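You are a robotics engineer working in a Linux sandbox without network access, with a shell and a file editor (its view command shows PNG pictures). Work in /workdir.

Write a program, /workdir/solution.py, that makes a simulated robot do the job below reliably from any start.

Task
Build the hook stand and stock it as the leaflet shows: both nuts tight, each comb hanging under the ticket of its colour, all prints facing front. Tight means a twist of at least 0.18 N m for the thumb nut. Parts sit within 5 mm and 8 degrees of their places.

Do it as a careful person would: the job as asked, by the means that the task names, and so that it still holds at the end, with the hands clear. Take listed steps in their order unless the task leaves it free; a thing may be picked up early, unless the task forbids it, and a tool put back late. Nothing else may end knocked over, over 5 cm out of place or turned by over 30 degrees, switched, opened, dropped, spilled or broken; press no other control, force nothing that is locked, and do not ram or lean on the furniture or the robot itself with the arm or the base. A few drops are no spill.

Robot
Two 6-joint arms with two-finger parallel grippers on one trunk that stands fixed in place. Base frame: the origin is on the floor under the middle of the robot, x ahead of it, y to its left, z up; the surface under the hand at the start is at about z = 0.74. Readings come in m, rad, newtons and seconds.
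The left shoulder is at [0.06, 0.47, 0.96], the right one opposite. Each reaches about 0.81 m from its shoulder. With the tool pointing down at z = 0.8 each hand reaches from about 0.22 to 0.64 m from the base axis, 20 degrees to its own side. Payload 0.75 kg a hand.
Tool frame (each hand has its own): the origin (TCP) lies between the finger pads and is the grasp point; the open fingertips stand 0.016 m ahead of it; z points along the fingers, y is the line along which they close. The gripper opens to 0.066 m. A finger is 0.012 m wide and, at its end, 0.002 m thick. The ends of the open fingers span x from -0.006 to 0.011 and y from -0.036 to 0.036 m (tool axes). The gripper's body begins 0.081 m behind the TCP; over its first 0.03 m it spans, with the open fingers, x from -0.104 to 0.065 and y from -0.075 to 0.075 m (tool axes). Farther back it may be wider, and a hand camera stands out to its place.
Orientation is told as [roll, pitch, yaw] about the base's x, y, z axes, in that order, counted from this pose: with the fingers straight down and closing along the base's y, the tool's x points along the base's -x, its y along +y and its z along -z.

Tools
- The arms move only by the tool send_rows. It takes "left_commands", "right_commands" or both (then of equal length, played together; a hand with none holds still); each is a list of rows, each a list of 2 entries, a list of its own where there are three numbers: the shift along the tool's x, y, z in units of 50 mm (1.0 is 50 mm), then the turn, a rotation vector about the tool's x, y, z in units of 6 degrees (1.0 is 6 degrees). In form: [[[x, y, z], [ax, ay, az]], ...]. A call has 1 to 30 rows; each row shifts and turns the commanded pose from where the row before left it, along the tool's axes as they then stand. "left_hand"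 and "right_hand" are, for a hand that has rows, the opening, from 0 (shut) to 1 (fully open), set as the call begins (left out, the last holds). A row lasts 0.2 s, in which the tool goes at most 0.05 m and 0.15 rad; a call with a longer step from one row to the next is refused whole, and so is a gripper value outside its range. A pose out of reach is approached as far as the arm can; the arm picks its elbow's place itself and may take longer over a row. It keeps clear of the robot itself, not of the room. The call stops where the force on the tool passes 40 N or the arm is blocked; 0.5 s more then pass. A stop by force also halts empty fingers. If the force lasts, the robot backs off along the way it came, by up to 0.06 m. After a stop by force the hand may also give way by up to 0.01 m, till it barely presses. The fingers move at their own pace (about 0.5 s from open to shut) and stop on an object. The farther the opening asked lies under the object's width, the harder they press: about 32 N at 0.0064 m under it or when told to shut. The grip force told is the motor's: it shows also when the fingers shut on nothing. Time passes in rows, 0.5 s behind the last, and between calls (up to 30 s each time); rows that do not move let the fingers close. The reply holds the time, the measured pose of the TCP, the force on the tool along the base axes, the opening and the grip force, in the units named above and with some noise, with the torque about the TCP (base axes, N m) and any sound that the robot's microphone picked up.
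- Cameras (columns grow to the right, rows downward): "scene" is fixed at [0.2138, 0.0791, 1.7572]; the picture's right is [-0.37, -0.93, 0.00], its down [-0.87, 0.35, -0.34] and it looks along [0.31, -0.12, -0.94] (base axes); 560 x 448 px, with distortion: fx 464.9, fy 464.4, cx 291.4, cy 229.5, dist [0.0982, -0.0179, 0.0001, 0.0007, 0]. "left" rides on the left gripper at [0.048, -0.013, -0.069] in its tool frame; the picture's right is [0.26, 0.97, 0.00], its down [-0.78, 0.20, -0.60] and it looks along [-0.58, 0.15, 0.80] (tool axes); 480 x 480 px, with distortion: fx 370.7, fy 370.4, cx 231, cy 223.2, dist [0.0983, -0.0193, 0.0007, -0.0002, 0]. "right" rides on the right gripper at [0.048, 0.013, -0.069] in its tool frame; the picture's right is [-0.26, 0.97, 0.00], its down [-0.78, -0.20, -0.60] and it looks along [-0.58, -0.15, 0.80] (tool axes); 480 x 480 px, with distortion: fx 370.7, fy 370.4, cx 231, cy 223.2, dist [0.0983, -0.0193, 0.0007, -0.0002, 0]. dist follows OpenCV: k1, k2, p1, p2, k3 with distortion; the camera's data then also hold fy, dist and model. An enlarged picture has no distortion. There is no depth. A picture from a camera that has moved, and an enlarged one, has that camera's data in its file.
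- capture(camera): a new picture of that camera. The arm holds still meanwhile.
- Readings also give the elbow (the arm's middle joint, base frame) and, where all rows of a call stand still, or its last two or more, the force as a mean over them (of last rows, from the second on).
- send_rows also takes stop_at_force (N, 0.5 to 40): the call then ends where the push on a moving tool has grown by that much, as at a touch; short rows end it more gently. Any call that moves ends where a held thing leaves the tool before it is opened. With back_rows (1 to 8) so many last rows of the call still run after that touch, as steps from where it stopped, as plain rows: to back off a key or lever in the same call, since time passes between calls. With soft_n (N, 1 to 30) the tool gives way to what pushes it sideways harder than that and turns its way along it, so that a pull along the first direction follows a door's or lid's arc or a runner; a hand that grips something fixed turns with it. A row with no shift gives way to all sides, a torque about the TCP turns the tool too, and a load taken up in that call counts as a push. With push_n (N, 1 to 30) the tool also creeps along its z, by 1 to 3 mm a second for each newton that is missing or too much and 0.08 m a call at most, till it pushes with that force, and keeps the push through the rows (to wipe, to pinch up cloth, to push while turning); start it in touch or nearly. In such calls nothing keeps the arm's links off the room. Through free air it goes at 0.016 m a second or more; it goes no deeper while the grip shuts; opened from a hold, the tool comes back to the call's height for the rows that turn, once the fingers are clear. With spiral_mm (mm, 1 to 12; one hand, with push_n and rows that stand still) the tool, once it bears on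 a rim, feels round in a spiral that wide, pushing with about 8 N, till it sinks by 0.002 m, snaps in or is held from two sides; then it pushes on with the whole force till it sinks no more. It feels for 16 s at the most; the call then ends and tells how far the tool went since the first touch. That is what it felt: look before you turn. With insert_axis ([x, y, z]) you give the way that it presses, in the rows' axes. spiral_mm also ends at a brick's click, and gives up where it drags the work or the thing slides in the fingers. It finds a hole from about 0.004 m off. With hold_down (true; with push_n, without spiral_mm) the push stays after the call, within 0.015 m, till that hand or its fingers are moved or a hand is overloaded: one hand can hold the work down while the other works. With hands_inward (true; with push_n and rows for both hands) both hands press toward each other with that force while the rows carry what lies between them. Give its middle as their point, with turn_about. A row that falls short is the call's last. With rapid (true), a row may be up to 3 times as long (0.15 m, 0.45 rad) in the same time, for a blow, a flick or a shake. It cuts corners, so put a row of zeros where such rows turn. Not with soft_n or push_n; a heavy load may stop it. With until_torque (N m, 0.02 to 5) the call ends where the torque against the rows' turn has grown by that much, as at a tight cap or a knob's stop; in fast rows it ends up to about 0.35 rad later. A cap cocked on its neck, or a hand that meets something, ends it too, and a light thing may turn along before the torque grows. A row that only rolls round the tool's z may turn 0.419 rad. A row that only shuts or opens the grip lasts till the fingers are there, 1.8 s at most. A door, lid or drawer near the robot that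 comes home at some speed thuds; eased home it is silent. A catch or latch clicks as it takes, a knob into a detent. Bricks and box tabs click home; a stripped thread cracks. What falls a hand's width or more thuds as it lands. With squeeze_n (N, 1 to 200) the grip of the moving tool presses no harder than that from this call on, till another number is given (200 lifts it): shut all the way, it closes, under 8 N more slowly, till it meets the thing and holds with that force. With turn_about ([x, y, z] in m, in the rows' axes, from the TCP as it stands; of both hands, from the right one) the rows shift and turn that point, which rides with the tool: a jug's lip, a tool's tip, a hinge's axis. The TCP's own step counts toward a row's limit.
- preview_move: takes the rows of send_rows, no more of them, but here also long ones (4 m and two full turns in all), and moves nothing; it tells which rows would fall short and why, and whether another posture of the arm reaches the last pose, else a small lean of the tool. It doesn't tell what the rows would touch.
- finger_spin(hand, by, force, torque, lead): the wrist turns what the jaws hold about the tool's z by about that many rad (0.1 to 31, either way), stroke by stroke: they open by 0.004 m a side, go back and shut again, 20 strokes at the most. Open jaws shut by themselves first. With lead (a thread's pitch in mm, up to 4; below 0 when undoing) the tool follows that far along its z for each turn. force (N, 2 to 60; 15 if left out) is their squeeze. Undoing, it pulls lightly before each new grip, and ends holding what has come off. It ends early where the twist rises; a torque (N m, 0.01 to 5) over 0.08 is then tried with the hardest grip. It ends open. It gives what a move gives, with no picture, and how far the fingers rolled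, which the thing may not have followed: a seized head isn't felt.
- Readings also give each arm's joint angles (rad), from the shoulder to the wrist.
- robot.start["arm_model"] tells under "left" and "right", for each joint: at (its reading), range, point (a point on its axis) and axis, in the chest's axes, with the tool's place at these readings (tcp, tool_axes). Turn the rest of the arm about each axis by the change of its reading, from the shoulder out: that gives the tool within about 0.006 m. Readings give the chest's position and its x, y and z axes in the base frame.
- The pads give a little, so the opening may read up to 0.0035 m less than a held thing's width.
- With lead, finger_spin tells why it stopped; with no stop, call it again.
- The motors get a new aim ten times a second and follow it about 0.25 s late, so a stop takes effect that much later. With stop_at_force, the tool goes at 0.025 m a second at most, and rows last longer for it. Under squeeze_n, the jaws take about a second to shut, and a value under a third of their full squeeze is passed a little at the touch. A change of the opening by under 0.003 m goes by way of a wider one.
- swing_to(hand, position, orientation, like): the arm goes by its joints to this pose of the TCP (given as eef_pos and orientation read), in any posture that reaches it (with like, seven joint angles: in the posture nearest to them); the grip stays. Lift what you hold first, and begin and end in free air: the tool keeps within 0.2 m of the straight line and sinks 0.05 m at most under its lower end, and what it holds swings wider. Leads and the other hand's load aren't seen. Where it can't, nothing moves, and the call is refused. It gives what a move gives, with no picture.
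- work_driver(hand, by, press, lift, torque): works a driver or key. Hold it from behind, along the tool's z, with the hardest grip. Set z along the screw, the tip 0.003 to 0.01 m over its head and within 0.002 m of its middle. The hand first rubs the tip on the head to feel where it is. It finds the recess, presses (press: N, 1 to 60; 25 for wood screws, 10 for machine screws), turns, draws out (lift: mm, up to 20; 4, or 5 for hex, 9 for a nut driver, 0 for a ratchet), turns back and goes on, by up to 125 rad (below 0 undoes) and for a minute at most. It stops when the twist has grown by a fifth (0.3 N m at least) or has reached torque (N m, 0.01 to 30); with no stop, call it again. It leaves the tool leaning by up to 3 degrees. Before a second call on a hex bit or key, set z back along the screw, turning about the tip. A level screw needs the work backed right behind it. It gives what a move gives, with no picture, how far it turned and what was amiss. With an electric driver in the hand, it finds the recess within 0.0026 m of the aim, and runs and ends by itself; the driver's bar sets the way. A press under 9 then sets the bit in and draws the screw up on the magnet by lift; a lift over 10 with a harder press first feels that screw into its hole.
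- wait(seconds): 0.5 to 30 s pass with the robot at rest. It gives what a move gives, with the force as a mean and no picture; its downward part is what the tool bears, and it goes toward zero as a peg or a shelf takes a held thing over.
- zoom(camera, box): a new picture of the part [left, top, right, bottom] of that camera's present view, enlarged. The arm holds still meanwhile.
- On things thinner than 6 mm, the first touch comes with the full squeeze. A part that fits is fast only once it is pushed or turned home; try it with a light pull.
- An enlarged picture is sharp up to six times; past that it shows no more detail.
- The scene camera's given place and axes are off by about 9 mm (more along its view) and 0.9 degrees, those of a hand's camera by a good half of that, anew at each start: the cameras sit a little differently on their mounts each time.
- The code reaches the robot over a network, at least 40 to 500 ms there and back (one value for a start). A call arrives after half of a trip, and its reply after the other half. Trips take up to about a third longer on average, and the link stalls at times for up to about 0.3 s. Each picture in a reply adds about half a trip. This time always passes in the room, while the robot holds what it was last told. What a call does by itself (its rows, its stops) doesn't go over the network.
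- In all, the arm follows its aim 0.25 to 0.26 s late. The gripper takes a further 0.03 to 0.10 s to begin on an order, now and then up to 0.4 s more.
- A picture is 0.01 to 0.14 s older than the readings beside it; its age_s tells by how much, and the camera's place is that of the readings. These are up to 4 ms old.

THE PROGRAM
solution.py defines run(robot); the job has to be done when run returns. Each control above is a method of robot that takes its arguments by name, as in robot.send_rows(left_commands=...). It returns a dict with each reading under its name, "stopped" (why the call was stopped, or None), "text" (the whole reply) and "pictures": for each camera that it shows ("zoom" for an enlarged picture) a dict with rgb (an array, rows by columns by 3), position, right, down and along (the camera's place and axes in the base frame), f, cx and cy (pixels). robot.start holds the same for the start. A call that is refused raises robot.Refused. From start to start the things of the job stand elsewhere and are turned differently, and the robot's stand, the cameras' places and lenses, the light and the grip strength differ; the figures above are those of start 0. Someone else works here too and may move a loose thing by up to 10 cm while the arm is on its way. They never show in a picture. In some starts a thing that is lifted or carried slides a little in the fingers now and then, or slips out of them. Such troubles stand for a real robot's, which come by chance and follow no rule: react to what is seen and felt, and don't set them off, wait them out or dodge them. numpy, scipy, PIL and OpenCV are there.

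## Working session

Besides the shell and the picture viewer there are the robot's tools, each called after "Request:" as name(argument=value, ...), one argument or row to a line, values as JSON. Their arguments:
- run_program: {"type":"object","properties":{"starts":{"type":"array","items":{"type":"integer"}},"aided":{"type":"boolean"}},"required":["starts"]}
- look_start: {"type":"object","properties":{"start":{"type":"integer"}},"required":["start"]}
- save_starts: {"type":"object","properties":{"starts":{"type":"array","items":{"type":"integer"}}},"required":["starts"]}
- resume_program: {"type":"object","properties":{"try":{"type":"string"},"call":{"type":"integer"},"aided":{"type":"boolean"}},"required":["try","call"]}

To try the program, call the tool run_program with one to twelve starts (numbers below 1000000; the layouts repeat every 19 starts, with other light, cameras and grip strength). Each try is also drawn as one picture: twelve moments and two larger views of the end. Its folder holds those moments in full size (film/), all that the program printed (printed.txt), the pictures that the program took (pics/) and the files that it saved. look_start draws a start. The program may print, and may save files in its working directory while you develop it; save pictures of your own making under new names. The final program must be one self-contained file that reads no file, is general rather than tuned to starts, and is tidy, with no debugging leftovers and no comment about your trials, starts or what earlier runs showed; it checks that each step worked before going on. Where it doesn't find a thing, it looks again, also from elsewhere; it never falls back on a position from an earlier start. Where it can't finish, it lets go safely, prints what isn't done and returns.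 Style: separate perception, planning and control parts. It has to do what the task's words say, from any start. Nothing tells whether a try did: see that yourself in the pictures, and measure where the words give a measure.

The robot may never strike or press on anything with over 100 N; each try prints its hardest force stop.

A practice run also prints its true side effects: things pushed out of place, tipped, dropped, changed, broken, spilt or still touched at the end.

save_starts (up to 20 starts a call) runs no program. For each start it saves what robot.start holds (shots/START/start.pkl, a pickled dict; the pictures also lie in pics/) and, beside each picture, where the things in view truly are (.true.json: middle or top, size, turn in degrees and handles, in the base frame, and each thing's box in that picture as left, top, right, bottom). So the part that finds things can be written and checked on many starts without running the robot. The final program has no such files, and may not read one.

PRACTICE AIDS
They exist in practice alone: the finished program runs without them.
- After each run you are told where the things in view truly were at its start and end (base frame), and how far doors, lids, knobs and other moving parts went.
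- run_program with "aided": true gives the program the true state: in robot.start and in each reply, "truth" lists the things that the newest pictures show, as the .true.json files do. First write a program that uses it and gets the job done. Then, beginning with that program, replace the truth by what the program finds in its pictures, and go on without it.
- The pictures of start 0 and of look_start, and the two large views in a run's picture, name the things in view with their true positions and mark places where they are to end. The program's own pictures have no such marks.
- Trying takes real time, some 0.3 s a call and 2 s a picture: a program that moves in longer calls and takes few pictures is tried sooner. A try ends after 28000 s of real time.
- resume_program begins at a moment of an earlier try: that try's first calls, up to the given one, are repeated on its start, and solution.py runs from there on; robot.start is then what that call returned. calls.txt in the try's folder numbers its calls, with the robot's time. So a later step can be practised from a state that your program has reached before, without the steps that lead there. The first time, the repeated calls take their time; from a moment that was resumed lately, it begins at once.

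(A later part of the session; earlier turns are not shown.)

```bash
cd /workdir; cat src/h_job.py; cat src/f_arm.py
```

```text
# ======================================================================================
# The job
# ======================================================================================

class Job:
    """Goes through the leaflet's steps. After a mishap it frees the hands, looks round and carries on from there."""
    MOST_STEPS, MOST_MISHAPS_IN_A_ROW, MOST_LOADED_SLIDES, MOST_TIDYINGS = 130, 9, 4, 6

    def __init__(self, robot):
        self.world, self.arms = World(), [Arm(robot, side) for side in ("left", "right")]
        self.eyes = Eyes(robot, self.world, self.arms)
        self.planner = Planner(self.world, self.arms, self.eyes)
        self.hands = Hands(self.world, self.arms, self.eyes, self.planner)
        self.mishaps = Trouble, robot.Refused
        self.move, self.doubted, self.in_a_row = None, set(), 0
        self.surveyed, self.uncalibrated, self.looked, self.inspected = False, list(self.arms), False, False
        self.loaded_slides = self.tidyings = 0

    def survey(self):
        world, eyes = self.world, self.eyes
        for arm in self.arms:
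            arm.follow([self.planner.parking(arm)], width=arm.FULL_WIDTH)
        views = eyes.find_kit()
        eyes.check_holders(views)
        for part in world.parts:
            if not part.parent and eyes.locate(views, part) < eyes.SURE:
                self.doubted.add(part)
        self.surveyed = True

    def calibrate(self, arm):
        looks = []
        for T in self.planner.inspections(arm):
            self.hands.travel(arm, T, arm.FULL_WIDTH)
            looks.append((self.eyes.capture(arm), arm.joints))
        seen = self.eyes.calibrate(arm, looks)
        self.hands.park([arm])
        if not seen:
            raise Trouble(f"the {arm.side} hand's camera does not see the kit")
        self.uncalibrated.remove(arm)

    def follow_base(self):
        """Finds where the base stands now; the arms make way for the scene camera only as far as they must."""
        free = [arm for arm in self.arms if not arm.held]
        for arms, least in (([], self.eyes.SURE), (free, self.eyes.SURE), (self.arms, self.eyes.SEEN)):
            self.hands.park(arms)
            if self.eyes.follow(self.world.base, least):
                return
        raise Missing(self.world.base)

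    def look_round(self):
        """Checks the base, the loose parts and the doubted ones with the hands away, and looks for what is lost."""
        world, eyes = self.world, self.eyes
        if world.base.parent:
            self.follow_base()
        self.hands.park(self.arms)
        if world.base in self.doubted and not world.load(world.base):
            world.lose(world.base)
        views, unsure = eyes.overview(), []
        for part in world.known():
            if not part.place.depth and part is not world.base and eyes.absent(eyes.close_up(part), part):
                world.lose(part)
            elif part.place.depth and part in self.doubted and not part.tight:
                unsure += [part] * (eyes.absent(views, part) or (world.on_stand(part) and not part.seated))
        self.review(unsure)
        lost = [part for part in world.parts if not part.parent]
        for part in lost:
            if eyes.locate(views, part) < eyes.SURE:
                self.look_closer(part)
                views = eyes.overview()
        self.review([part for part in lost if world.on_stand(part)])
        self.doubted, self.looked = set(), True

    def review(self, parts):
        """Looks with all cameras at how parts sit in their places, and at what they carry.

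        A part that is not seen there is lost, unless what rests on it is still in place.
        """
        world, eyes, lookers, views = self.world, self.eyes, [], []
        parts = set(parts)
        for part in world.parts:
            parts.update(world.burden(part) if part in parts else ())
        parts = [part for part in world.parts if part in parts and not part.tight]
        if not parts:
            return
        points = [apply(part.world, part.shape.middle) for part in parts]
        for arm in self.arms:
            if (T := self.planner.vantage(arm, parts)) is not None:
                self.hands.travel(arm, T, arm.FULL_WIDTH)
                lookers.append(arm)
        for arm in lookers:
            views += [eyes.capture(arm)] + eyes.zooms(arm, points, 0.2)
        views += eyes.zooms(None, points, 0.2)
        seen = eyes.measure(views, parts[::-1]).seen
        for part in parts[::-1]:
            if world.burden(part):
                part.seated = True
            elif seen[part] < eyes.SEEN and not eyes.sight(views, part):
                world.lose(part)
            else:
                part.seated = part.place.holds(part, 1.25 if part.seated else 1.0)
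        self.hands.park(self.arms)

    def look_closer(self, part):
        """Looks for a part with the hands' cameras: first where it may have been glimpsed, then all over."""
        world, eyes = self.world, self.eyes
        glimpse = part.parent and part.place.turned(part.local)
        for arm, point in self.planner.rounds(glimpse and apply(part.world, part.shape.middle)):
            T = self.planner.overlook(arm, point)
            if T is not None:
                self.hands.travel(arm, T, arm.FULL_WIDTH)
                view = eyes.capture(arm)
                world.lose(part)
                eyes.measure([view])
                if eyes.search([view], part) > eyes.SURE:
                    break
                world.lose(part)
        if glimpse and not part.parent:
            world.put(part, glimpse)
        self.hands.park(self.arms)

    def base_astray(self):
        """Whether the base has to be slid; once it carries parts, only if it is far off, and not over and over."""
        base, goal = self.world.base, self.planner.base_goal()
        if not self.world.load(base):
            return not self.hands.near(base.world, goal)
        return not self.hands.near(base.world, goal, 3.0) and self.loaded_slides < self.MOST_LOADED_SLIDES

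    def move_base(self):
        world, planner, eyes = self.world, self.planner, self.eyes
        if not self.looked:
            return self.look_round()
        self.loaded_slides += bool(world.load(world.base))
        if move := planner.clearing(planner.base_way()):
            return self.carry(move)
        moves, way = planner.slide(planner.base_way())
        self.move = moves[0]
        self.hands.slide(moves, way)
        views = eyes.zooms(None, [world.base.world[:3, 3]], 0.45) + [eyes.capture(move.arm) for move in moves]
        if eyes.measure(views, [world.base], 3.0).seen[world.base] < eyes.SEEN:
            raise Missing(world.base)

    def carry(self, move):
        self.move = move
        self.hands.carry(move)
        self.looked = self.inspected = False

    def open_places(self):
        """The leaflet's places that are not yet properly filled, in order, each with the parts that may fill it."""
        world = self.world
        for kind in world.STEPS[1:]:
            places = world.targets(kind)[::-1 if kind in ("upright", "ticket") else 1]
            homes = [place and world.home(place, kind) for place in places]
            for i, place in enumerate(places):
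                if not homes[i]:
                    sitting = [place and world.sitting(place, kind) for place in places]
                    taken = sitting if kind == "nut" else homes[:i]
                    parts = [part for part in world.of_kind(kind) if part not in taken]
                    parts = [sitting[i]] if sitting[i] else parts
                    yield kind, place, {part: 1.5 * (part in homes) for part in parts
                                        if part.parent and place and part.colour == place.colour}

    def fill(self, kind, place, parts):
        moves = [move._replace(cost=move.cost + extra) for part, extra in parts.items()
                 if (move := self.planner.route(part, [place]))]
        if not moves:
            self.doubted.update(parts)
            raise Trouble(f"no {kind} can be brought to its place")
        self.carry(min(moves, key=lambda move: move.cost))

    def inspect(self):
        """Looks the finished stand over; what no longer sits well has to be done again."""
        self.follow_base()
        self.hands.park(self.arms)
        self.review([part for part in self.world.parts if part.kind in ("hook", "sign")])
        self.inspected = True

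    def advance(self):
        """Does the next thing that is to be done; tells whether there was one."""
        world = self.world
        self.hands.disengage(self.move)
        if not self.surveyed:
            self.survey()
        elif self.uncalibrated:
            self.calibrate(self.uncalibrated[0])
        elif self.move and self.move.arm.held:
            self.follow_base()
            self.move = self.planner.unloading(self.move, self.in_a_row < 2)
            self.hands.deliver(self.move)
        elif self.doubted:
            self.look_round()
        elif not world.base.parent:
            raise Missing(world.base)
        elif opening := next(self.open_places(), None):
            if not world.load(world.base) and self.tidyings < self.MOST_TIDYINGS and (move := self.planner.tidying()):
                self.tidyings += 1
                self.carry(move)
            elif self.base_astray():
                self.move_base()
            else:
                self.fill(*opening)
            self.in_a_row = 0
        elif not self.inspected:
            self.inspect()
        else:
            return False
        return True

    def note(self, mishap):
        print(f"Mishap: {mishap}.")
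        self.in_a_row += 1
        if not isinstance(mishap, Moved):
            self.doubted.update([self.world.base, getattr(mishap, "part", self.world.base)])
            if self.move:
                self.doubted.update(link for link in [self.move.part, *self.move.place.parent.chain()]
                                    if link in self.world.parts)
                self.planner.failed.append(self.move)

    def work(self):
        for _ in range(self.MOST_STEPS):
            try:
                if not self.advance():
                    return
            except self.mishaps as mishap:
                self.note(mishap)
                if self.in_a_row > self.MOST_MISHAPS_IN_A_ROW:
                    return

    def leave(self):
        """Puts down what is still held, takes the hands away and tells what is not done."""
        steps = [lambda: self.hands.disengage(self.move)]
        if self.move and self.move.arm.held:
            steps.append(lambda: self.move.arm.held and self.hands.deliver(self.planner.unloading(self.move, False)))
        for step in steps + [lambda arm=arm: self.hands.park([arm]) for arm in self.arms]:
            try:
                step()
            except self.mishaps as mishap:
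                print(f"Mishap: {mishap}.")
        missing = [kind for kind, _, _ in self.open_places()]
        print("Not in place: " + ", ".join(missing) + "." if missing else "The stand is built and stocked.")


def run(robot):
    job = Job(robot)
    try:
        job.work()
    finally:
        job.leave()


# ======================================================================================
# Control: the arms
# ======================================================================================

class Links:
    """Kinematics of an arm with waist, shoulder, elbow and a wrist whose three axes meet."""

    def __init__(self, model, chest):
        self.used = [i for i, (low, high) in enumerate(model["range"]) if high > low]
        points, axes, angles = (np.array(model[key])[self.used] for key in ("point", "axis", "at"))
        self.signs = np.where([True, False, False, True, False, True], np.sign(axes[0, 2]), 1.0)
        self.limits = np.array(model["range"])[self.used]
        self.shoulder = points[1] + chest
        upper = points[2] - points[1]
        self.upper, self.fore = np.linalg.norm(upper), np.linalg.norm(points[4] - points[2])
        self.hand = np.linalg.norm(model["tcp"] - points[4])
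        self.crook = np.arctan2(upper @ about_z(angles[0] * self.signs[0])[:, 0], upper[2]) - angles[1]

    def chain(self, joints):
        """Poses of the upper arm, the forearm and the tool."""
        waist = about_z(joints[0])
        upper, fore = waist @ about_y(joints[1] + self.crook), waist @ about_y(joints[1] + joints[2])
        tool = fore @ about_z(joints[3]) @ about_y(joints[4]) @ about_z(joints[5])
        elbow = self.shoulder + upper[:, 2] * self.upper
        tcp = elbow + fore[:, 2] * self.fore + tool[:, 2] * self.hand
        return pose(self.shoulder, upper), pose(elbow, fore), pose(tcp, tool)

    def tool(self, joints):
        return self.chain(joints)[2]

    def jacobian(self, joints):
        upper, fore, tool = self.chain(joints)
        axes = np.array([UP, upper[:3, 1], fore[:3, 1], fore[:3, 2], fore[:3, :3] @ about_z(joints[3])[:, 1], tool[:3, 2]])
        levers = [tool[:3, 3] - self.shoulder] * 2 + [tool[:3, 3] - fore[:3, 3]] + [tool[:3, 2] * self.hand] * 3
        return np.hstack([cross(axes, np.array(levers)), axes]).T

    def joints_for(self, T):
        """The postures with the elbow up and the wrist bent down; the arm is straight if a pose is too far."""
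        x, y, z = np.moveaxis(T[..., :3, 3] - T[..., :3, 2] * self.hand - self.shoulder, -1, 0)
        cosine = (x * x + y * y + z * z - self.upper ** 2 - self.fore ** 2) / (2 * self.upper * self.fore)
        waist, bend = np.arctan2(y, x), np.arccos(np.clip(cosine, -1, 1))
        lean = (np.arctan2(np.hypot(x, y), z)
                - np.arctan2(self.fore * np.sin(bend), self.upper + self.fore * np.cos(bend)))
        cw, sw, cp, sp = (f(angle)[..., None] for angle in (waist, lean + bend) for f in (np.cos, np.sin))
        outward, sideways = cw * T[..., 0, :3] + sw * T[..., 1, :3], cw * T[..., 1, :3] - sw * T[..., 0, :3]
        across, along = cp * outward - sp * T[..., 2, :3], sp * outward + cp * T[..., 2, :3]
        return np.stack([waist, lean - self.crook, bend + self.crook, np.arctan2(sideways[..., 2], across[..., 2]),
                         np.arccos(np.clip(along[..., 2], -1, 1)), np.arctan2(along[..., 1], -along[..., 0])], -1)

    def strain(self, joints):
        """0 for an easy posture, 1 where the arm is as stretched or a joint as far turned as may be used."""
        margins = np.minimum(joints - self.limits[:, 0], self.limits[:, 1] - joints).min(-1)
        return np.max([(1.0 - joints[..., 2] + self.crook) / 0.6, (0.6 - joints[..., 4]) / 0.35,
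                       (0.4 - margins) / 0.3, (np.abs(joints[..., 3]) - 1.3) / 0.8, 0 * margins], 0)

    def slack(self, joints):
        """How far each joint's command must run ahead before it turns; the shoulder's grows with its load."""
        reach = self.upper * np.sin(joints[1] + self.crook) + self.fore * np.sin(joints[1] + joints[2])
        return np.array([2.6, 5.8 + 31 * abs(reach), 8.0, 3.0, 4.3, 3.3]) * 1e-3


class Calibration:
    """Where the tool truly is for a reading: joint offsets, sag and the arm's place, learnt from pictures."""
    NOISE = doubt(0.8, 0.15).sizes

    def __init__(self, links):
        self.links = links
        self.values = np.zeros(19)
        root = doubt((12, 12, 3), (0.3, 0.3, 0.7)).sizes
        self.covariance = np.diag(np.concatenate([[0.025] * 6, [0.02] * 4, root, [0.4 * DEG] * 3]) ** 2)
        self.last, self.rest = np.full(6, 9.0), np.zeros(6)

    def loads(self, joints):
        """What the offsets and the weight of the outer arm add to each joint, for each of their values."""
        drop = self.links.jacobian(joints)[2]
        return np.hstack([np.eye(6), np.diag(-drop / [1, 0.5, 0.3, 0.2, 0.2, 1])[:, 1:5]])

    def offsets(self, joints):
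        nearness = np.exp(-np.sum((joints - self.last) ** 2) / 0.3)
        return self.loads(joints) @ self.values[:10] + self.rest * nearness

    def mounts(self):
        shoulder = pose(self.links.shoulder)
        return twisted(shoulder, self.values[10:16]) @ inv(shoulder), pose(rotation=rot(self.values[16:]))

    def chain(self, joints):
        (root, tip), (upper, fore, tool) = self.mounts(), self.links.chain(joints + self.offsets(joints))
        return root @ upper, root @ fore, root @ tool @ tip

    def tool(self, joints):
        return self.chain(joints)[2]

    def true_joints(self, T):
        root, tip = self.mounts()
        return self.links.joints_for(inv(root) @ T @ inv(tip))

    def joints_for(self, T):
        """What the joints read when the tool is truly at this pose."""
        joints = true = self.true_joints(T)
        for _ in range(2):
            joints = true - self.offsets(joints)
        return joints

    def effects(self, joints):
        T, root = self.tool(joints), np.eye(6)
        root[:3, 3:] = cross(np.eye(3), T[:3, 3] - self.links.shoulder).T
        return np.hstack([self.links.jacobian(joints) @ self.loads(joints), root, np.eye(6)[:, 3:] @ T[:3, :3]])

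    def uncertainty(self, joints):
        """The doubt of the tool's place at a posture."""
        effects = np.kron(np.eye(2), self.tool(joints)[:3, :3].T) @ self.effects(joints)
        return Doubt(np.sqrt(np.diag(effects @ self.covariance @ effects.T) + 2 * self.NOISE ** 2), np.eye(4))

    def learn(self, joints, seen, trusted):
        """Takes in the tool's place as seen; only a well seen place in a new posture teaches the whole model."""
        self.rest = np.zeros(6)
        if trusted and np.abs(joints - self.last).max() > 0.08:
            effects = self.effects(joints)
            gain = self.covariance @ effects.T @ np.linalg.inv(
                effects @ self.covariance @ effects.T + np.diag(self.NOISE ** 2))
            self.values += gain @ twist_between(self.tool(joints), seen)
            self.covariance -= gain @ effects @ self.covariance
        self.last = joints.copy()
        self.rest = wrap(self.true_joints(seen) - joints - self.offsets(joints))


class Arm:
    """One arm with its gripper and camera. Its frames tell where they truly are.

    The joints stop short of their command by their friction. So the command carries a lead in the sense in which
    each joint is to turn, and the lag that the last moves have shown. While its fingers are at a part, opening is
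    how far they may open there; dock is the place that a held part is going into or out of.
    """
    FULL_WIDTH = 0.066
    STILL = [[0.0, 0.0, 0.0], [0.0, 0.0, 0.0]]

    def __init__(self, robot, side):
        self.robot, self.side, self.sign = robot, side, 1 if side == "left" else -1
        self.links = Links(robot.start["arm_model"][side], np.array(robot.start["chest position"]))
        self.calibration = Calibration(self.links)
        self.hand = Frame(f"{side} hand", np.eye(4), None, SHAPES[f"{side} hand"])
        self.fingers = [Frame(name, np.eye(4), self.hand, SHAPES[name]) for name in ("first finger", "second finger")]
        self.limbs = [Frame(name, np.eye(4), None, SHAPES[name]) for name in ("upper arm", "forearm")]
        self.joints = self.width = self.reply = self.held = self.dock = self.opening = None
        self.command = self.sense = self.lag = self.lag_variance = None
        self.read(robot.start)
        self.forget_command()
        self.told_mount = inv(self.links.tool(self.joints)) @ camera_pose(robot.start["pictures"][side])
        self.camera = Frame(f"{side} camera", self.told_mount, self.hand)

    @property
    def body(self):
        return self.limbs + [self.hand] + self.fingers

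    @property
    def lead(self):
        return self.sense * self.links.slack(self.joints)

    def strain(self, T):
        return self.links.strain(self.calibration.true_joints(T))

    @contextlib.contextmanager
    def imagined(self, T):
        """Lets the arm's frames stand for a while as if the open hand were at this pose."""
        real = self.joints, self.width
        self.joints, self.width = self.calibration.joints_for(T), self.FULL_WIDTH
        self.place_frames()
        try:
            yield
        finally:
            self.joints, self.width = real
            self.place_frames()

    def read(self, reply):
        """Takes the joint angles from a reply, made finer by the tool's pose that it tells."""
        roll, pitch, yaw = reply[f"{self.side}_orientation"]
        told = pose(reply[f"{self.side}_eef_pos"], about_z(yaw) @ about_y(pitch) @ rot([roll, 0, 0]) @ about_y(np.pi))
        self.width, self.reply = reply[f"{self.side}_width"], reply
        self.match(np.array(reply[f"{self.side}_joint angles"])[self.links.used] * self.links.signs, told, 8.0)

    def read_picture(self, picture):
        """Joints creep while they wait; a picture tells where they have got to."""
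        self.match(self.joints, camera_pose(picture) @ inv(self.told_mount), 2.0)

    def match(self, joints, told, weight):
        weights = np.repeat([weight, 1.0], 3)
        jacobian = self.links.jacobian(joints) * weights[:, None]
        error = twist_between(self.links.tool(joints), told) * weights
        self.joints = joints + np.linalg.solve(jacobian.T @ jacobian + 0.003 * weight * np.eye(6), jacobian.T @ error)
        self.place_frames()

    def place_frames(self):
        self.limbs[0].local, self.limbs[1].local, self.hand.local = self.calibration.chain(self.joints)
        for finger, sign in zip(self.fingers, (1, -1)):
            finger.local = pose((0, sign * self.width / 2, 0))

    def rows_to(self, aim, pace=1.0):
        """Rows that take the motors' command straight to these joint angles."""
        poses = [self.links.tool(joints) for joints in np.linspace(self.command, aim, 9)]
        shift, turn = np.max([gap_between(a, b) for a, b in zip(poses, poses[1:])], 0) * 8
        count = int(max(shift / 0.044, turn / 0.135) / pace) + 1
        poses = [self.links.tool(joints) for joints in np.linspace(self.command, aim, count + 1)]
        self.command = np.array(aim)
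        steps = [inv(a) @ b for a, b in zip(poses, poses[1:])]
        return [[(step[:3, 3] / 0.05).tolist(), (rotvec(step[:3, :3]) / (6 * DEG)).tolist()] for step in steps]

    def send(self, rows, width=None, **options):
        if width is not None:
            options[f"{self.side}_hand"] = float(np.clip(width / self.FULL_WIDTH, 0, 1))
        for first in range(0, len(rows), 30):
            self.read(self.robot.send_rows(**{f"{self.side}_commands": rows[first:first + 30]}, **options))
            if self.reply["stopped"]:
                self.forget_command()
                raise Trouble(f"the {self.side} arm was stopped: {self.reply['stopped']}")

    def forget_command(self):
        self.command, self.sense, self.lag, self.lag_variance = self.joints.copy(), np.zeros(6), np.zeros(6), 1e-4

    def learn_lag(self, turned):
        """A joint that has turned shows its lag, give or take its stickiness; one that has not only bounds it."""
        behind, slack, way = self.command - self.joints, self.links.slack(self.joints), np.linalg.norm(turned)
        sense = np.where(np.abs(self.sense) == 1, self.sense, np.sign(turned))
        shown = np.where(np.abs(turned) > 1.5e-3, behind - sense * slack, np.clip(self.lag, behind - slack, behind + slack))
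        variance = self.lag_variance + 0.0006 ** 2 + (0.02 * way) ** 2
        gain = variance / (variance + 0.0025 ** 2 + (0.015 * way) ** 2)
        self.lag, self.lag_variance = self.lag + gain * (shown - self.lag), (1 - gain) * variance

    def set_width(self, width, **options):
        self.send([self.STILL], width, **options)
        self.lag_variance += 0.002 ** 2

    def shut(self, squeeze=200):
        self.set_width(0.0, squeeze_n=squeeze)

    def roll(self, goal, step=0.41, **options):
        """Turns the last joint alone to this angle; tells whether a rise in the torque ended that early."""
        angle = goal - self.command[5]
        count = int(abs(angle) / step) + 1
        rows = [[[0.0, 0.0, 0.0], [0.0, 0.0, angle / count / (6 * DEG)]]] * count
        self.command[5], self.sense[5] = goal, np.sign(angle)
        try:
            self.send(rows, **options)
        except Trouble:
            if "torque" not in self.reply["stopped"]:
                raise
        return bool(self.reply["stopped"])

    def lead_for(self, joints, change):
        """The lead for a change that ends at this posture; a joint that is to stand still is given less of it."""
        self.sense = np.where(np.abs(change) > 1e-3, np.sign(change), self.sense / 2)
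        return self.sense * self.links.slack(joints)

    def follow(self, path, pace=1.0, width=None):
        """Goes through these postures; joints that turn back first take up their slack."""
        rows, start, last, lead = [], self.joints, self.joints, self.lead
        for joints in path:
            before, lead = lead, self.lead_for(joints, joints - last)
            if np.abs(lead - before).max() > 0.01 and np.abs(joints - last).max() > 0.01:
                rows += self.rows_to(last + self.lag + self.sense * self.links.slack(last))
            self.lag = self.lag * np.exp(-np.sum((joints - last) ** 2))
            rows += self.rows_to(joints + self.lag + lead, pace)
            last = joints
        self.send(rows + [self.STILL] * (len(rows) > 4), width)
        self.learn_lag(self.joints - start)

    def line(self, *poses):
        """Postures along straight lines from the hand's place through these poses."""
        path, last = [], self.hand.world
        for T in poses:
            twist = twist_between(last, T)
            count = int(max(np.linalg.norm(twist[:3]) / 0.02, np.linalg.norm(twist[3:]) / 0.1)) + 1
            path += [self.calibration.joints_for(twisted(last, twist * k / count)) for k in range(1, count + 1)]
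            last = T
        path = np.array(path)
        if self.links.strain(path).max() > 1.5 or np.abs(np.diff([self.joints, *path], axis=0)).max() > 0.8:
            raise Trouble(f"the {self.side} arm cannot go straight there")
        return path

    def step_to(self, T, point=PINCH, lean=0.5 * DEG):
        """A short move that puts a point of the hand right and leaves a slight lean as it is; gives the miss."""
        now, aim = self.hand.world, apply(T, point)
        turn = twist_between(now, T)[3:]
        rotation = rot(turn * (np.linalg.norm(turn) > lean)) @ now[:3, :3]
        self.follow(self.line(pose(aim - rotation @ point, rotation)), 0.5)
        return aim - apply(self.hand.world, point)

    def creep(self, poses, point=PINCH, lean=0.5 * DEG):
        """Steps through these poses, and gives up if the hand is held back."""
        lag, shortfalls = self.lag, 0
        for T in poses:
            way = unit(apply(T, point) - apply(self.hand.world, point))
            miss = self.step_to(T, point, lean)
            shortfalls = shortfalls + 1 if miss @ way > 5 * MM else 0
            if shortfalls > 1 or np.linalg.norm(miss) > 15 * MM:
                self.ease(lag)
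                raise Trouble(f"something is in the way of the {self.side} hand")

    def ease(self, lag):
        """Takes back the push that has built up since the command had this lag."""
        self.lag, self.sense = lag, self.sense / 2
        self.send(self.rows_to(self.joints + self.lead + lag))


def steer(aims):
    """Sends each arm's command toward its pose in one call; what the arms fall short by is left as a pull."""
    rows = {}
    for arm, T in aims.items():
        joints = arm.calibration.joints_for(T)
        lead = arm.lead_for(joints, joints - (arm.command - arm.lead - arm.lag))
        rows[arm] = arm.rows_to(joints + lead + arm.lag, 0.15)
    count = max(map(len, rows.values()))
    reply = arm.robot.send_rows(**{f"{arm.side}_commands": own + [arm.STILL] * (count - len(own))
                                   for arm, own in rows.items()})
    for arm in aims:
        arm.read(reply)
        if reply["stopped"]:
            arm.forget_command()
    return not reply["stopped"]
```

```bash
cd /workdir; cat src/e_plan.py | head -400
```

```text
# ======================================================================================
# Planning: grasps, routes for the parts, paths for the arms, places to watch from
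# ======================================================================================

STANDOFF, LOOK_WIDTH = 45 * MM, 56 * MM

Grasps = namedtuple("Grasps", "poses widths costs")
# A part goes from a source to a place: the hand's pose on the part, and how wide the jaws open at either end.
Move = namedtuple("Move", "cost part arm grasp width place openings source", defaults=[None])


def back(distance):
    return pose((0, 0, -distance))


class Blocks:
    """Shapes at their places as six-sided blocks, each with the room that it wants round it."""

    def __init__(self, items):
        self.corners = np.concatenate([apply(T, shape.hulls) for shape, T, _ in items])
        self.normals = np.concatenate([shape.hull_normals @ T[:3, :3].T for shape, T, _ in items])
        self.room = np.concatenate([np.full(len(shape.hulls), room * MM) for shape, _, room in items])
        self.low, self.high = self.corners.min(1), self.corners.max(1)

    @classmethod
    def of(cls, frames):
        return cls([(frame.shape, frame.world, 0) for frame in frames])

    def clearance(self, other, far=12 * MM):
        """The least gap to other blocks beyond the room wanted, or far if it is more than that."""
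        room = self.room[:, None] + other.room
        rough = np.maximum(self.low[:, None] - other.high, other.low - self.high[:, None]).max(2)
        i, j = np.nonzero(rough - room < far)
        if not len(i):
            return far
        own, their = self.normals[i], other.normals[j]
        skew = unit(cross(own[:, :3, None], their[:, None, :3]).reshape(-1, 9, 3) + 1e-9)
        axes = np.concatenate([own, their, skew], 1).transpose(0, 2, 1)
        own, their = self.corners[i] @ axes, other.corners[j] @ axes
        gaps = np.maximum(own.min(1) - their.max(1), their.min(1) - own.max(1)).max(1)
        return min(far, (np.maximum(gaps, rough[i, j]) - room[i, j]).min())


def cheapest_way(picking, placing, tolls, ends, waits):
    """The cost and the legs (picks, place, hold) of the cheapest way from the first place to an end.

    The costs of picking and placing are given for each place and hold. With waits, the first move leads to no end.
    """
    left = np.where(ends, 0, np.inf)
    for _ in range(2 - waits):
        left = np.where(ends, 0, tolls + (picking + (placing + left[:, None]).min(0)).min(1))
    onward, stop, legs = placing + left[:, None], 0, []
    ahead = np.where((ends & waits)[:, None], np.inf, onward)
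    cost = (picking[0] + ahead.min(0)).min()
    while cost < np.inf and not ends[stop]:
        hold = (picking[stop] + ahead.min(0)).argmin()
        legs.append((1, stop, hold))
        stop, ahead = ahead[:, hold].argmin(), onward
        legs.append((0, stop, hold))
    return cost, legs


class Planner:
    """Chooses how things are to be done; it moves nothing."""
    RELAY_COST, CONTENT, MOST_CHECKS = 2.5, 4.5, 1200

    def __init__(self, world, arms, eyes):
        self.world, self.arms, self.eyes = world, arms, eyes
        self.grasp_sets, self.reserved, self.failed = {}, [], []

    def other(self, arm):
        return self.arms[1 - self.arms.index(arm)]

    def obstacles(self, *without, also=()):
        world = self.world
        things = [thing for thing in world.things() if set(without).isdisjoint(thing.chain())]
        held = [arm.held for arm in self.arms if arm.hand not in also]
        return Blocks.of([thing for thing in things if thing not in held] + world.bounds + list(also))

    @staticmethod
    def gripper(arm, T, width, room=(6.0, 1.5)):
        fingers = [(finger.shape, T @ pose((0, sign * width / 2, 0)), room[1])
                   for finger, sign in zip(arm.fingers, (1, -1))]
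        return [(arm.hand.shape, T, room[0])] + fingers

    def body(self, arm, T, width, room=(6.0, 1.5)):
        limbs = arm.links.chain(arm.calibration.true_joints(T))
        root = arm.calibration.mounts()[0]
        return self.gripper(arm, T, width, room) + [(limb.shape, root @ P, 15) for limb, P in zip(arm.limbs, limbs)]

    def grasps(self, part):
        """All poses of a hand on a part in which it touches the part with the fingertips alone."""
        if part.kind not in self.grasp_sets:
            found, blocks = [], Blocks([(part.shape, np.eye(4), 0)])
            pinch = PINCH * (UP if part.kind == "nut" else 1)
            for site, flip, angle in itertools.product(KINDS[part.kind].sites, (1, -1), range(0, 360, 10)):
                across, along = site.axis * flip, rot(site.axis * angle * DEG) @ unit(site.axis * site.axis[2] - UP)
                rotation = np.column_stack([np.cross(across, along), across, along])
                T, width = pose(np.multiply(site.point, MM) - rotation @ pinch, rotation), site.width * MM
                trials = [(0, width + 2 * MM)] + [(d * MM, width + 10 * MM) for d in (0, 15, 30)]
                if all(Blocks(self.gripper(self.arms[0], T @ back(d), w, (5.0, 0.3))).clearance(blocks, MM) > 0
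                       for d, w in trials):
                    found.append((T, width, site.cost))
            self.grasp_sets[part.kind] = Grasps(*map(np.array, zip(*found)))
        return self.grasp_sets[part.kind]

    def misgivings(self, arm, part):
        """For each grasp, its own cost and what the failures of grasps like it add."""
        grasps = self.grasps(part)
        costs = grasps.costs.copy()
        for move in self.failed:
            if move.part is part and move.arm is arm:
                costs += 1.2 * (np.abs(grasps.poses - move.grasp).max((1, 2)) < 0.2)
        return costs

    def efforts(self, arm, part, place, grasps=None):
        """For each grasp, how awkward it is to hold the part at a place; infinite where the arm cannot."""
        grasps, seat = self.grasps(part).poses if grasps is None else grasps, place.pose()
        hands = seat @ grasps
        strain = arm.strain(np.stack([hands, hands @ back(STANDOFF), place.pose(place.length) @ grasps])).max(0)
        tilt = np.arccos(np.clip(-hands[:, 2, 2], -1, 1))
        lever = apply(seat, part.shape.balance) - hands[:, :3, 3] - hands[:, :3, :3] @ PINCH
        torque = np.abs((cross(lever, UP) * hands[:, :3, 1]).sum(1)) * KINDS[part.kind].weight / (30 * MM)
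        lowest = (hands[:, 2, :3] @ arm.hand.shape.hulls.reshape(-1, 3).T).min(1) + hands[:, 2, 3]
        allowed = (strain < 1) & (tilt < 1.6) & (lowest > TABLE_HEIGHT + 6 * MM)
        if part.kind == "nut" and place.depth:
            allowed &= (grasps[:, 2, 2] < -0.99) & (arm.calibration.true_joints(hands)[:, 5] < 0)
        return np.where(allowed, 2.5 * strain ** 2 + 0.4 * tilt ** 2 + torque, np.inf)

    def room(self, arm, part, place, grasp, width, obstacles, picking):
        """What the nearness of other things costs at one end of a move, and the best opening there."""
        hand = place.pose() @ grasp
        marks = np.union1d(place.marks[1:], [place.length / 2])
        least = min(Blocks(self.body(arm, place.pose(s) @ grasp, width)).clearance(obstacles) for s in marks)
        if picking:
            looking = Blocks(self.body(arm, hand @ back(STANDOFF), max(LOOK_WIDTH, width + 10 * MM), (10.0, 5.0)))
            least = min(least, looking.clearance(obstacles))
        options = [(np.inf, 0.0)]
        for extra, cost in ((18 * MM, 0.0), (10 * MM, 0.25)) if least > 0 else ():
            opening = min(width + extra, arm.FULL_WIDTH)
            gap = min(least, *(Blocks(self.body(arm, hand @ back(d * MM), opening)).clearance(obstacles)
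                               for d in (0, 12, 28, 45)))
            if gap > 0:
                options.append((cost + 1.5 * (1 - gap / (12 * MM)) ** 2, opening))
        return min(options)

    def toll(self, part, relay, *surroundings):
        """What it costs to let a part wait in a place; a loose spot costs more, above all a cramped one."""
        if relay.depth:
            return self.RELAY_COST
        above = Blocks([(SHAPES["head room"], pose(relay.pose()[:3, 3]), 0)])
        return self.RELAY_COST + KINDS[part.kind].weight + 0.9 * any(above.clearance(near, MM) < 0 for near in surroundings)

    def journey(self, part, source, relays, goals, obstacles, later=None):
        """The first move on a part's easiest way to a goal, by up to two relays; or None.

        With later obstacles, the part is to wait at its first relay and to go on among those.
        The room for the hand is guessed at first, and is worked out only along the way that seems best.
        """
        grasps, waits, later = self.grasps(part), later is not None, later or obstacles
        places = [source] + [place.turned(place.seat @ turn) for place in relays + goals for turn in part.turns]
        ends = np.arange(len(places)) > len(relays) * len(part.turns)
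        tolls = np.repeat([self.toll(part, relay, obstacles, later) for relay in relays], len(part.turns))
        tolls = np.concatenate([[np.inf], tolls, np.zeros(ends.sum())])
        holds = list(itertools.product(self.arms, range(len(grasps.poses))))
        own = np.concatenate([self.misgivings(arm, part) for arm in self.arms])
        efforts = np.array([np.concatenate([self.efforts(arm, part, place) for arm in self.arms]) for place in places])
        rooms, openings = np.full((2, *efforts.shape), np.nan), {}
        for check in range(self.MOST_CHECKS):
            placing, picking = efforts + np.where(np.isnan(rooms), 0.15 + 0.002 * check, rooms)
            cost, legs = cheapest_way(picking + own, placing, tolls, ends, waits)
            if cost == np.inf:
                return None
            leg = next((leg for leg in [legs[0], legs[-1], *legs] if leg not in openings), None)
            if leg is None:
                arm, k = holds[legs[0][2]]
                return Move(cost, part, arm, grasps.poses[k], grasps.widths[k], places[legs[1][1]],
                            (openings[legs[0]], openings[legs[1]]), source)
            picks, stop, (arm, k) = *leg[:2], holds[leg[2]]
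            near = later if stop and (picks or ends[stop]) else obstacles
            rooms[leg], openings[leg] = self.room(arm, part, places[stop], grasps.poses[k], grasps.widths[k], near, picks)
            tolls[stop] += 0.05 * (rooms[leg] == np.inf and not ends[stop])
        return None

    def source(self, part, obstacles):
        """The place that a part must be taken from, or None if it carries something or cannot be got free.

        A loose part that lies under something is drawn out sideways first; one that is jammed is not forced.
        """
        def gaps(place):
            return np.array([Blocks([(part.shape, place.pose(s), 0)]).clearance(obstacles, MM)
                             for s in np.arange(place.length, place.depth + 5 * MM, -6 * MM)])

        source = part.place.turned(part.local)
        if self.world.load(part):
            return None
        if gaps(source).min() > -MM:
            return source
        if not source.depth and Blocks.of([part]).clearance(obstacles, MM) < -3 * MM:
            return None
        for length in (25, 45, 70, 95) * (not source.depth):
            shifts = [about_z(bearing * DEG) @ [length, 0, 2] for bearing in range(0, 360, 30)]
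            ways = [Place(source.parent, source.seat, 0, [shift, shift + 20 * UP]) for shift in shifts]
            best = max(ways, key=lambda way: gaps(way).sum())
            if gaps(best)[:5].min() > 0 and np.all(np.diff(np.minimum(gaps(best), 0)) < MM):
                return best
        return None

    def route(self, part, targets):
        """The first move on the best way of a part to one of these places, by way of others if need be; or None."""
        obstacles = self.obstacles(part)
        source = self.source(part, obstacles)
        move = source and self.journey(part, source, [], targets, obstacles)
        if source and not (move and move.cost < self.CONTENT):
            move = self.journey(part, source, self.relays(part, targets, obstacles), targets, obstacles) or move
        return move

    def relays(self, part, targets, obstacles):
        """The places, other than these targets, in which a part can wait."""
        places = [place for place in self.world.vacancies(part.kind) if part.kind != "nut"
                  and all(gap_between(place.pose(), target.pose())[0] > 0.01 for target in targets)
                  and (place.parent is not self.world.table or part.kind == "hook")]
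        return places + (self.spots(part, obstacles) if part.kind not in FLAT else [])

    def tidying(self):
        """The next move that takes a hook that lies about back to its rail, if there is one."""
        rail = [place for place in self.world.vacancies("hook") if place.parent is self.world.table]
        moves = (self.route(hook, rail) for hook in self.world.of_kind("hook") if hook.parent and not hook.place.depth)
        return next(filter(None, moves), None)

    def unloading(self, move, again):
        """Where a part that is still held after a mishap goes: to its place again, to wait, or just down."""
        part, arm = move.part, move.arm
        obstacles, grasp = self.obstacles(part), inv(part.local)
        holders = [place for place in self.world.vacancies(part.kind) if place.parent is self.world.table]
        for places in ([move.place] * again, self.relays(part, [move.place], obstacles), holders, self.spots(part, obstacles)):
            places = [place.turned(place.seat @ turn) for place in places for turn in part.turns]
            efforts = np.array([self.efforts(arm, part, place, grasp[None])[0] for place in places])
            for k in np.argsort(efforts)[:min(30, np.isfinite(efforts).sum())]:
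                cost, opening = self.room(arm, part, places[k], grasp, move.width, obstacles, False)
                if cost < np.inf:
                    return move._replace(grasp=grasp, place=places[k], openings=(opening, opening))
        raise Trouble(f"there is no place to put the {part.name} down")

    def spots(self, part, obstacles):
        """Free places on the table and the mats where a part can be set down."""
        world, found = self.world, []
        lies = [T for T in part.lies if tilt_of(T) < (0.01 if part.kind != "hook" else 1.6)]
        lies = lies if part.kind not in FLAT else [np.eye(4)]
        yaws, step = {"bar": ((0, 90), 35), "hook": (range(0, 360, 45), 60)}.get(part.kind, ((0,), 45))
        across = [*range(-5, 470, step), *range(-5 - step, -440, -step), -458, 470]
        along = [*range(-136, 130, step), *(-125, -114) * (part.kind == "nut")]
        for x, y, yaw, lie in itertools.product(along, across, yaws, lies):
            T = world.table.world @ at(x, y, 0, yaw) @ lie
            corners = apply(T, part.shape.bounds)
            middle = corners.mean(0)
            corners += unit(corners - middle) * 10 * MM
            grounds = [world.ground(corner) for corner in corners]
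            kit = apply(inv(world.table.world), corners) / MM
            if np.ptp(grounds) < MM and kit[:, 0].min() > TABLE_FRONT and kit[:, 1].min() > TABLE_END:
                T = shifted(T, UP * (grounds[0] - TABLE_HEIGHT))
                blocks = Blocks([(part.shape, shifted(T, UP * 21 * MM), 14)])
                if all(blocks.clearance(others, MM) > 0 for others in [obstacles, *self.reserved]):
                    found.append(world.spot(T))
        return found

    def stow(self, part, stand, onward, gone=()):
        """The move to a spot that is not reserved, or None. When its turn comes, the part can be taken up there;
        with onward, it can go straight to its place on this stand."""
        world, obstacles = self.world, self.obstacles(part, *gone)
        built = [done for done in stand.parts if world.STEPS.index(done.kind) < world.STEPS.index(part.kind)]
        source, later = self.source(part, obstacles), self.obstacles(part, world.base, *gone, also=built)
        spots = self.spots(part, obstacles) if source else []
        further_left = sum(other.world[1, 3] > part.world[1, 3] for other in world.of_kind(part.kind))
        goals = [stand.targets(part.kind)[further_left]] if onward else spots
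        return self.journey(part, source, spots, goals, obstacles, later) if spots else None

    def clearing(self, way):
        """The next move that puts a loose part out of the base's way, if any; the long bar has first choice of a spot."""
        world = self.world
        swept, stand = Blocks([(world.base.shape, T, 10) for T in way]), world.finished(way[-1])
        loose = [part for part in world.known() if part is not world.base and not part.place.depth]
        bars, small = ([part for part in loose if (part.kind == "bar") == long] for long in (True, False))

        def in_the_way(part):
            return any(Blocks.of([part]).clearance(zone, MM) <= 0 for zone in self.reserved)

        self.reserved = [swept]
        foreseen = [self.stow(bar, stand, True, small) or self.stow(bar, stand, False, small)
                    for bar in filter(in_the_way, bars)]
        kept, stuck = [Blocks([(move.part.shape, move.place.pose(), 20)]) for move in foreseen if move], []
        for onward, part in itertools.product((True, False), small + bars):
            self.reserved = [swept] + kept * (part in small)
            if in_the_way(part):
                if move := self.stow(part, stand, onward):
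                    return move
                stuck.append(part)
        self.reserved = [swept]
        for part in filter(in_the_way, stuck):
            raise Trouble(f"the {part.name} cannot be put out of the base's way")
        self.reserved = []
        return None

    def base_goal(self):
        """Where the stand faces the robot with all its places in reach of the hands."""
        x, y, _ = apply(inv(self.world.table.world), [0.38, 0.0, TABLE_HEIGHT]) / MM
        return self.world.table.world @ at(max(x, TABLE_FRONT + 80), np.clip(y, MATS_Y[1][1] + 186, MATS_Y[0][0] - 186))

    def base_way(self):
        """Poses that lead the base to its goal. A wide turn is made midway between the mats.

        Half a turn goes the way round in which the arm that has farther to reach ends up with the nearer end.
        """
        start, goal = self.world.base.world, self.base_goal()
        yaw, turn = yaw_of(start), wrap(yaw_of(goal) - yaw_of(start))
        stops = [(*start[:2, 3], yaw), (*goal[:2, 3], yaw + turn)]
        if abs(turn) > 25 * DEG:
            x, y, _ = apply(self.world.table.world, np.array([8, (MATS_Y[0][0] + MATS_Y[1][1]) / 2, 0]) * MM)
            if abs(turn) > 160 * DEG and turn * y < 0:
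                turn -= np.sign(turn) * 2 * np.pi
            stops[1:] = [(x, y, yaw), (x, y, yaw + turn), (*goal[:2, 3], yaw + turn)]
        way = stops[:1]
        for first, last in zip(stops, stops[1:]):
            change = np.subtract(last, first)
            count = round((np.linalg.norm(change[:2]) + 0.17 * abs(change[2])) / 0.015)
            way += [first + change * (k + 1) / count for k in range(count)]
        return np.array([pose((x, y, TABLE_HEIGHT), about_z(yaw)) for x, y, yaw in way])

    def coverage(self, arm, way):
        """For each grasp on the base, its cost and how many poses of a way the arm can follow with it."""
        base = self.world.base
        hands = way[:, None] @ self.grasps(base).poses
        strain = np.maximum(arm.strain(hands), arm.strain(hands @ back(STANDOFF)))
        jumps = np.abs(np.diff(arm.calibration.true_joints(hands), axis=0, prepend=np.nan)).max(2) > 0.6
        costs = 0.5 * self.efforts(arm, base, base.place.turned(base.local)) + self.grasps(base).costs
        return costs, np.cumprod((strain < 0.95) & ~jumps, 0).sum(0)

    def tow(self, arm, index, way, obstacles):
        """A hand's part in sliding the base, and the hand's blocks for as long as it has room on the way."""
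        base, bodies = self.world.base, []
        grasp, width = self.grasps(base).poses[index], self.grasps(base).widths[index]
        with_load = Blocks.of([thing for thing in self.world.things() + self.world.bounds if thing is not base])
        cost, opening = self.room(arm, base, base.place.turned(base.local), grasp, width, with_load, True)
        for T in way if cost < np.inf else ():
            body = Blocks([item for d in (0, STANDOFF) for item in self.body(arm, T @ grasp @ back(d), opening, (10, 3))])
            if body.clearance(obstacles, MM) < 0:
                break
            bodies.append(body)
        return Move(cost, base, arm, grasp, width, base.place, (opening, opening)), bodies

    def slide(self, way):
        """The grips that take the heavy base farthest along a way, and the poses that they cover.

        The last grasp of each arm stands for none: one hand alone only draws the base nearer, by its middle.
        """
        obstacles, points = self.obstacles(self.world.base), self.grasps(self.world.base).poses[:, :2, 3]
        (left, left_counts), (right, right_counts) = (self.coverage(arm, way) for arm in self.arms)
        costs = np.full((len(points) + 1,) * 2, np.inf)
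        costs[:-1, :-1] = (left[:, None] + right + 1.0 / (np.linalg.norm(points[:, None] - points, axis=2) + 0.01)
                           + np.linalg.norm(points[:, None] + points, axis=2) / 0.12)
        costs[:-1, -1], costs[-1, :-1] = (cost + 16 + np.abs(points[:, 1]) / 0.02 for cost in (left, right))
        counts, tows = np.minimum.outer(np.append(left_counts, 5), np.append(right_counts, 5)), {}
        for _ in range(400):
            scores = np.where(counts >= min(3, len(way)), costs - 0.4 * counts, np.inf)
            pair = np.unravel_index(scores.argmin(), scores.shape)
            if scores[pair] == np.inf:
                break
            team, count = [(arm, k) for arm, k in zip(self.arms, pair) if k < len(points)], counts[pair]
            for arm, k in set(team) - set(tows):
                line = counts[k] if arm is self.arms[0] else counts[:, k]
                tows[arm, k] = self.tow(arm, k, way[:line.max()], obstacles)
                np.minimum(line, len(tows[arm, k][1]), out=line)
            if counts[pair] == count and len(team) == 2:
                apart = [a.clearance(b, MM) > 0 for a, b in zip(*(tows[member][1] for member in team))]
                counts[pair] = np.cumprod(apart).sum()
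            if counts[pair] == count:
                return [tows[member][0] for member in team], way[:count]
        raise Trouble("there is no way to slide the base")

    def posture(self, arm, joints, width):
        """An arm on its way, with what it holds."""
        upper, fore, T = arm.calibration.chain(joints)
        items = self.gripper(arm, T, width, (6.0, 3.0)) + [(limb.shape, P, 15) for limb, P in zip(arm.limbs, (upper, fore))]
        return Blocks(items + ([(arm.held.shape, T @ arm.held.local, 4)] if arm.held else []))

    def path(self, arm, goal, width, margin):
        """Postures that lead to the goal by straight legs, which away from the ends keep a margin; or None."""
        obstacles, ends = self.obstacles(also=self.other(arm).body), [arm.joints, goal]
        tight = [min(self.posture(arm, end, width).clearance(obstacles) - MM, 0) for end in ends]
        if tight[1] < -5 * MM:
            return None
        nodes = ends + [via for end in ends for via in self.vias(arm, end)] + [self.parking(arm)]
        marks = [apply(arm.calibration.tool(end), PINCH) for end in ends]

        def free(a, b):
            shift, turn = gap_between(arm.links.tool(a), arm.links.tool(b))
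            count = int((shift + 0.17 * turn + 0.1 * np.abs(b - a).max()) / (12 * MM)) + 2
            for share in sorted(np.linspace(0, 1, count), key=lambda share: (share * 7 + 0.5) % 1):
```

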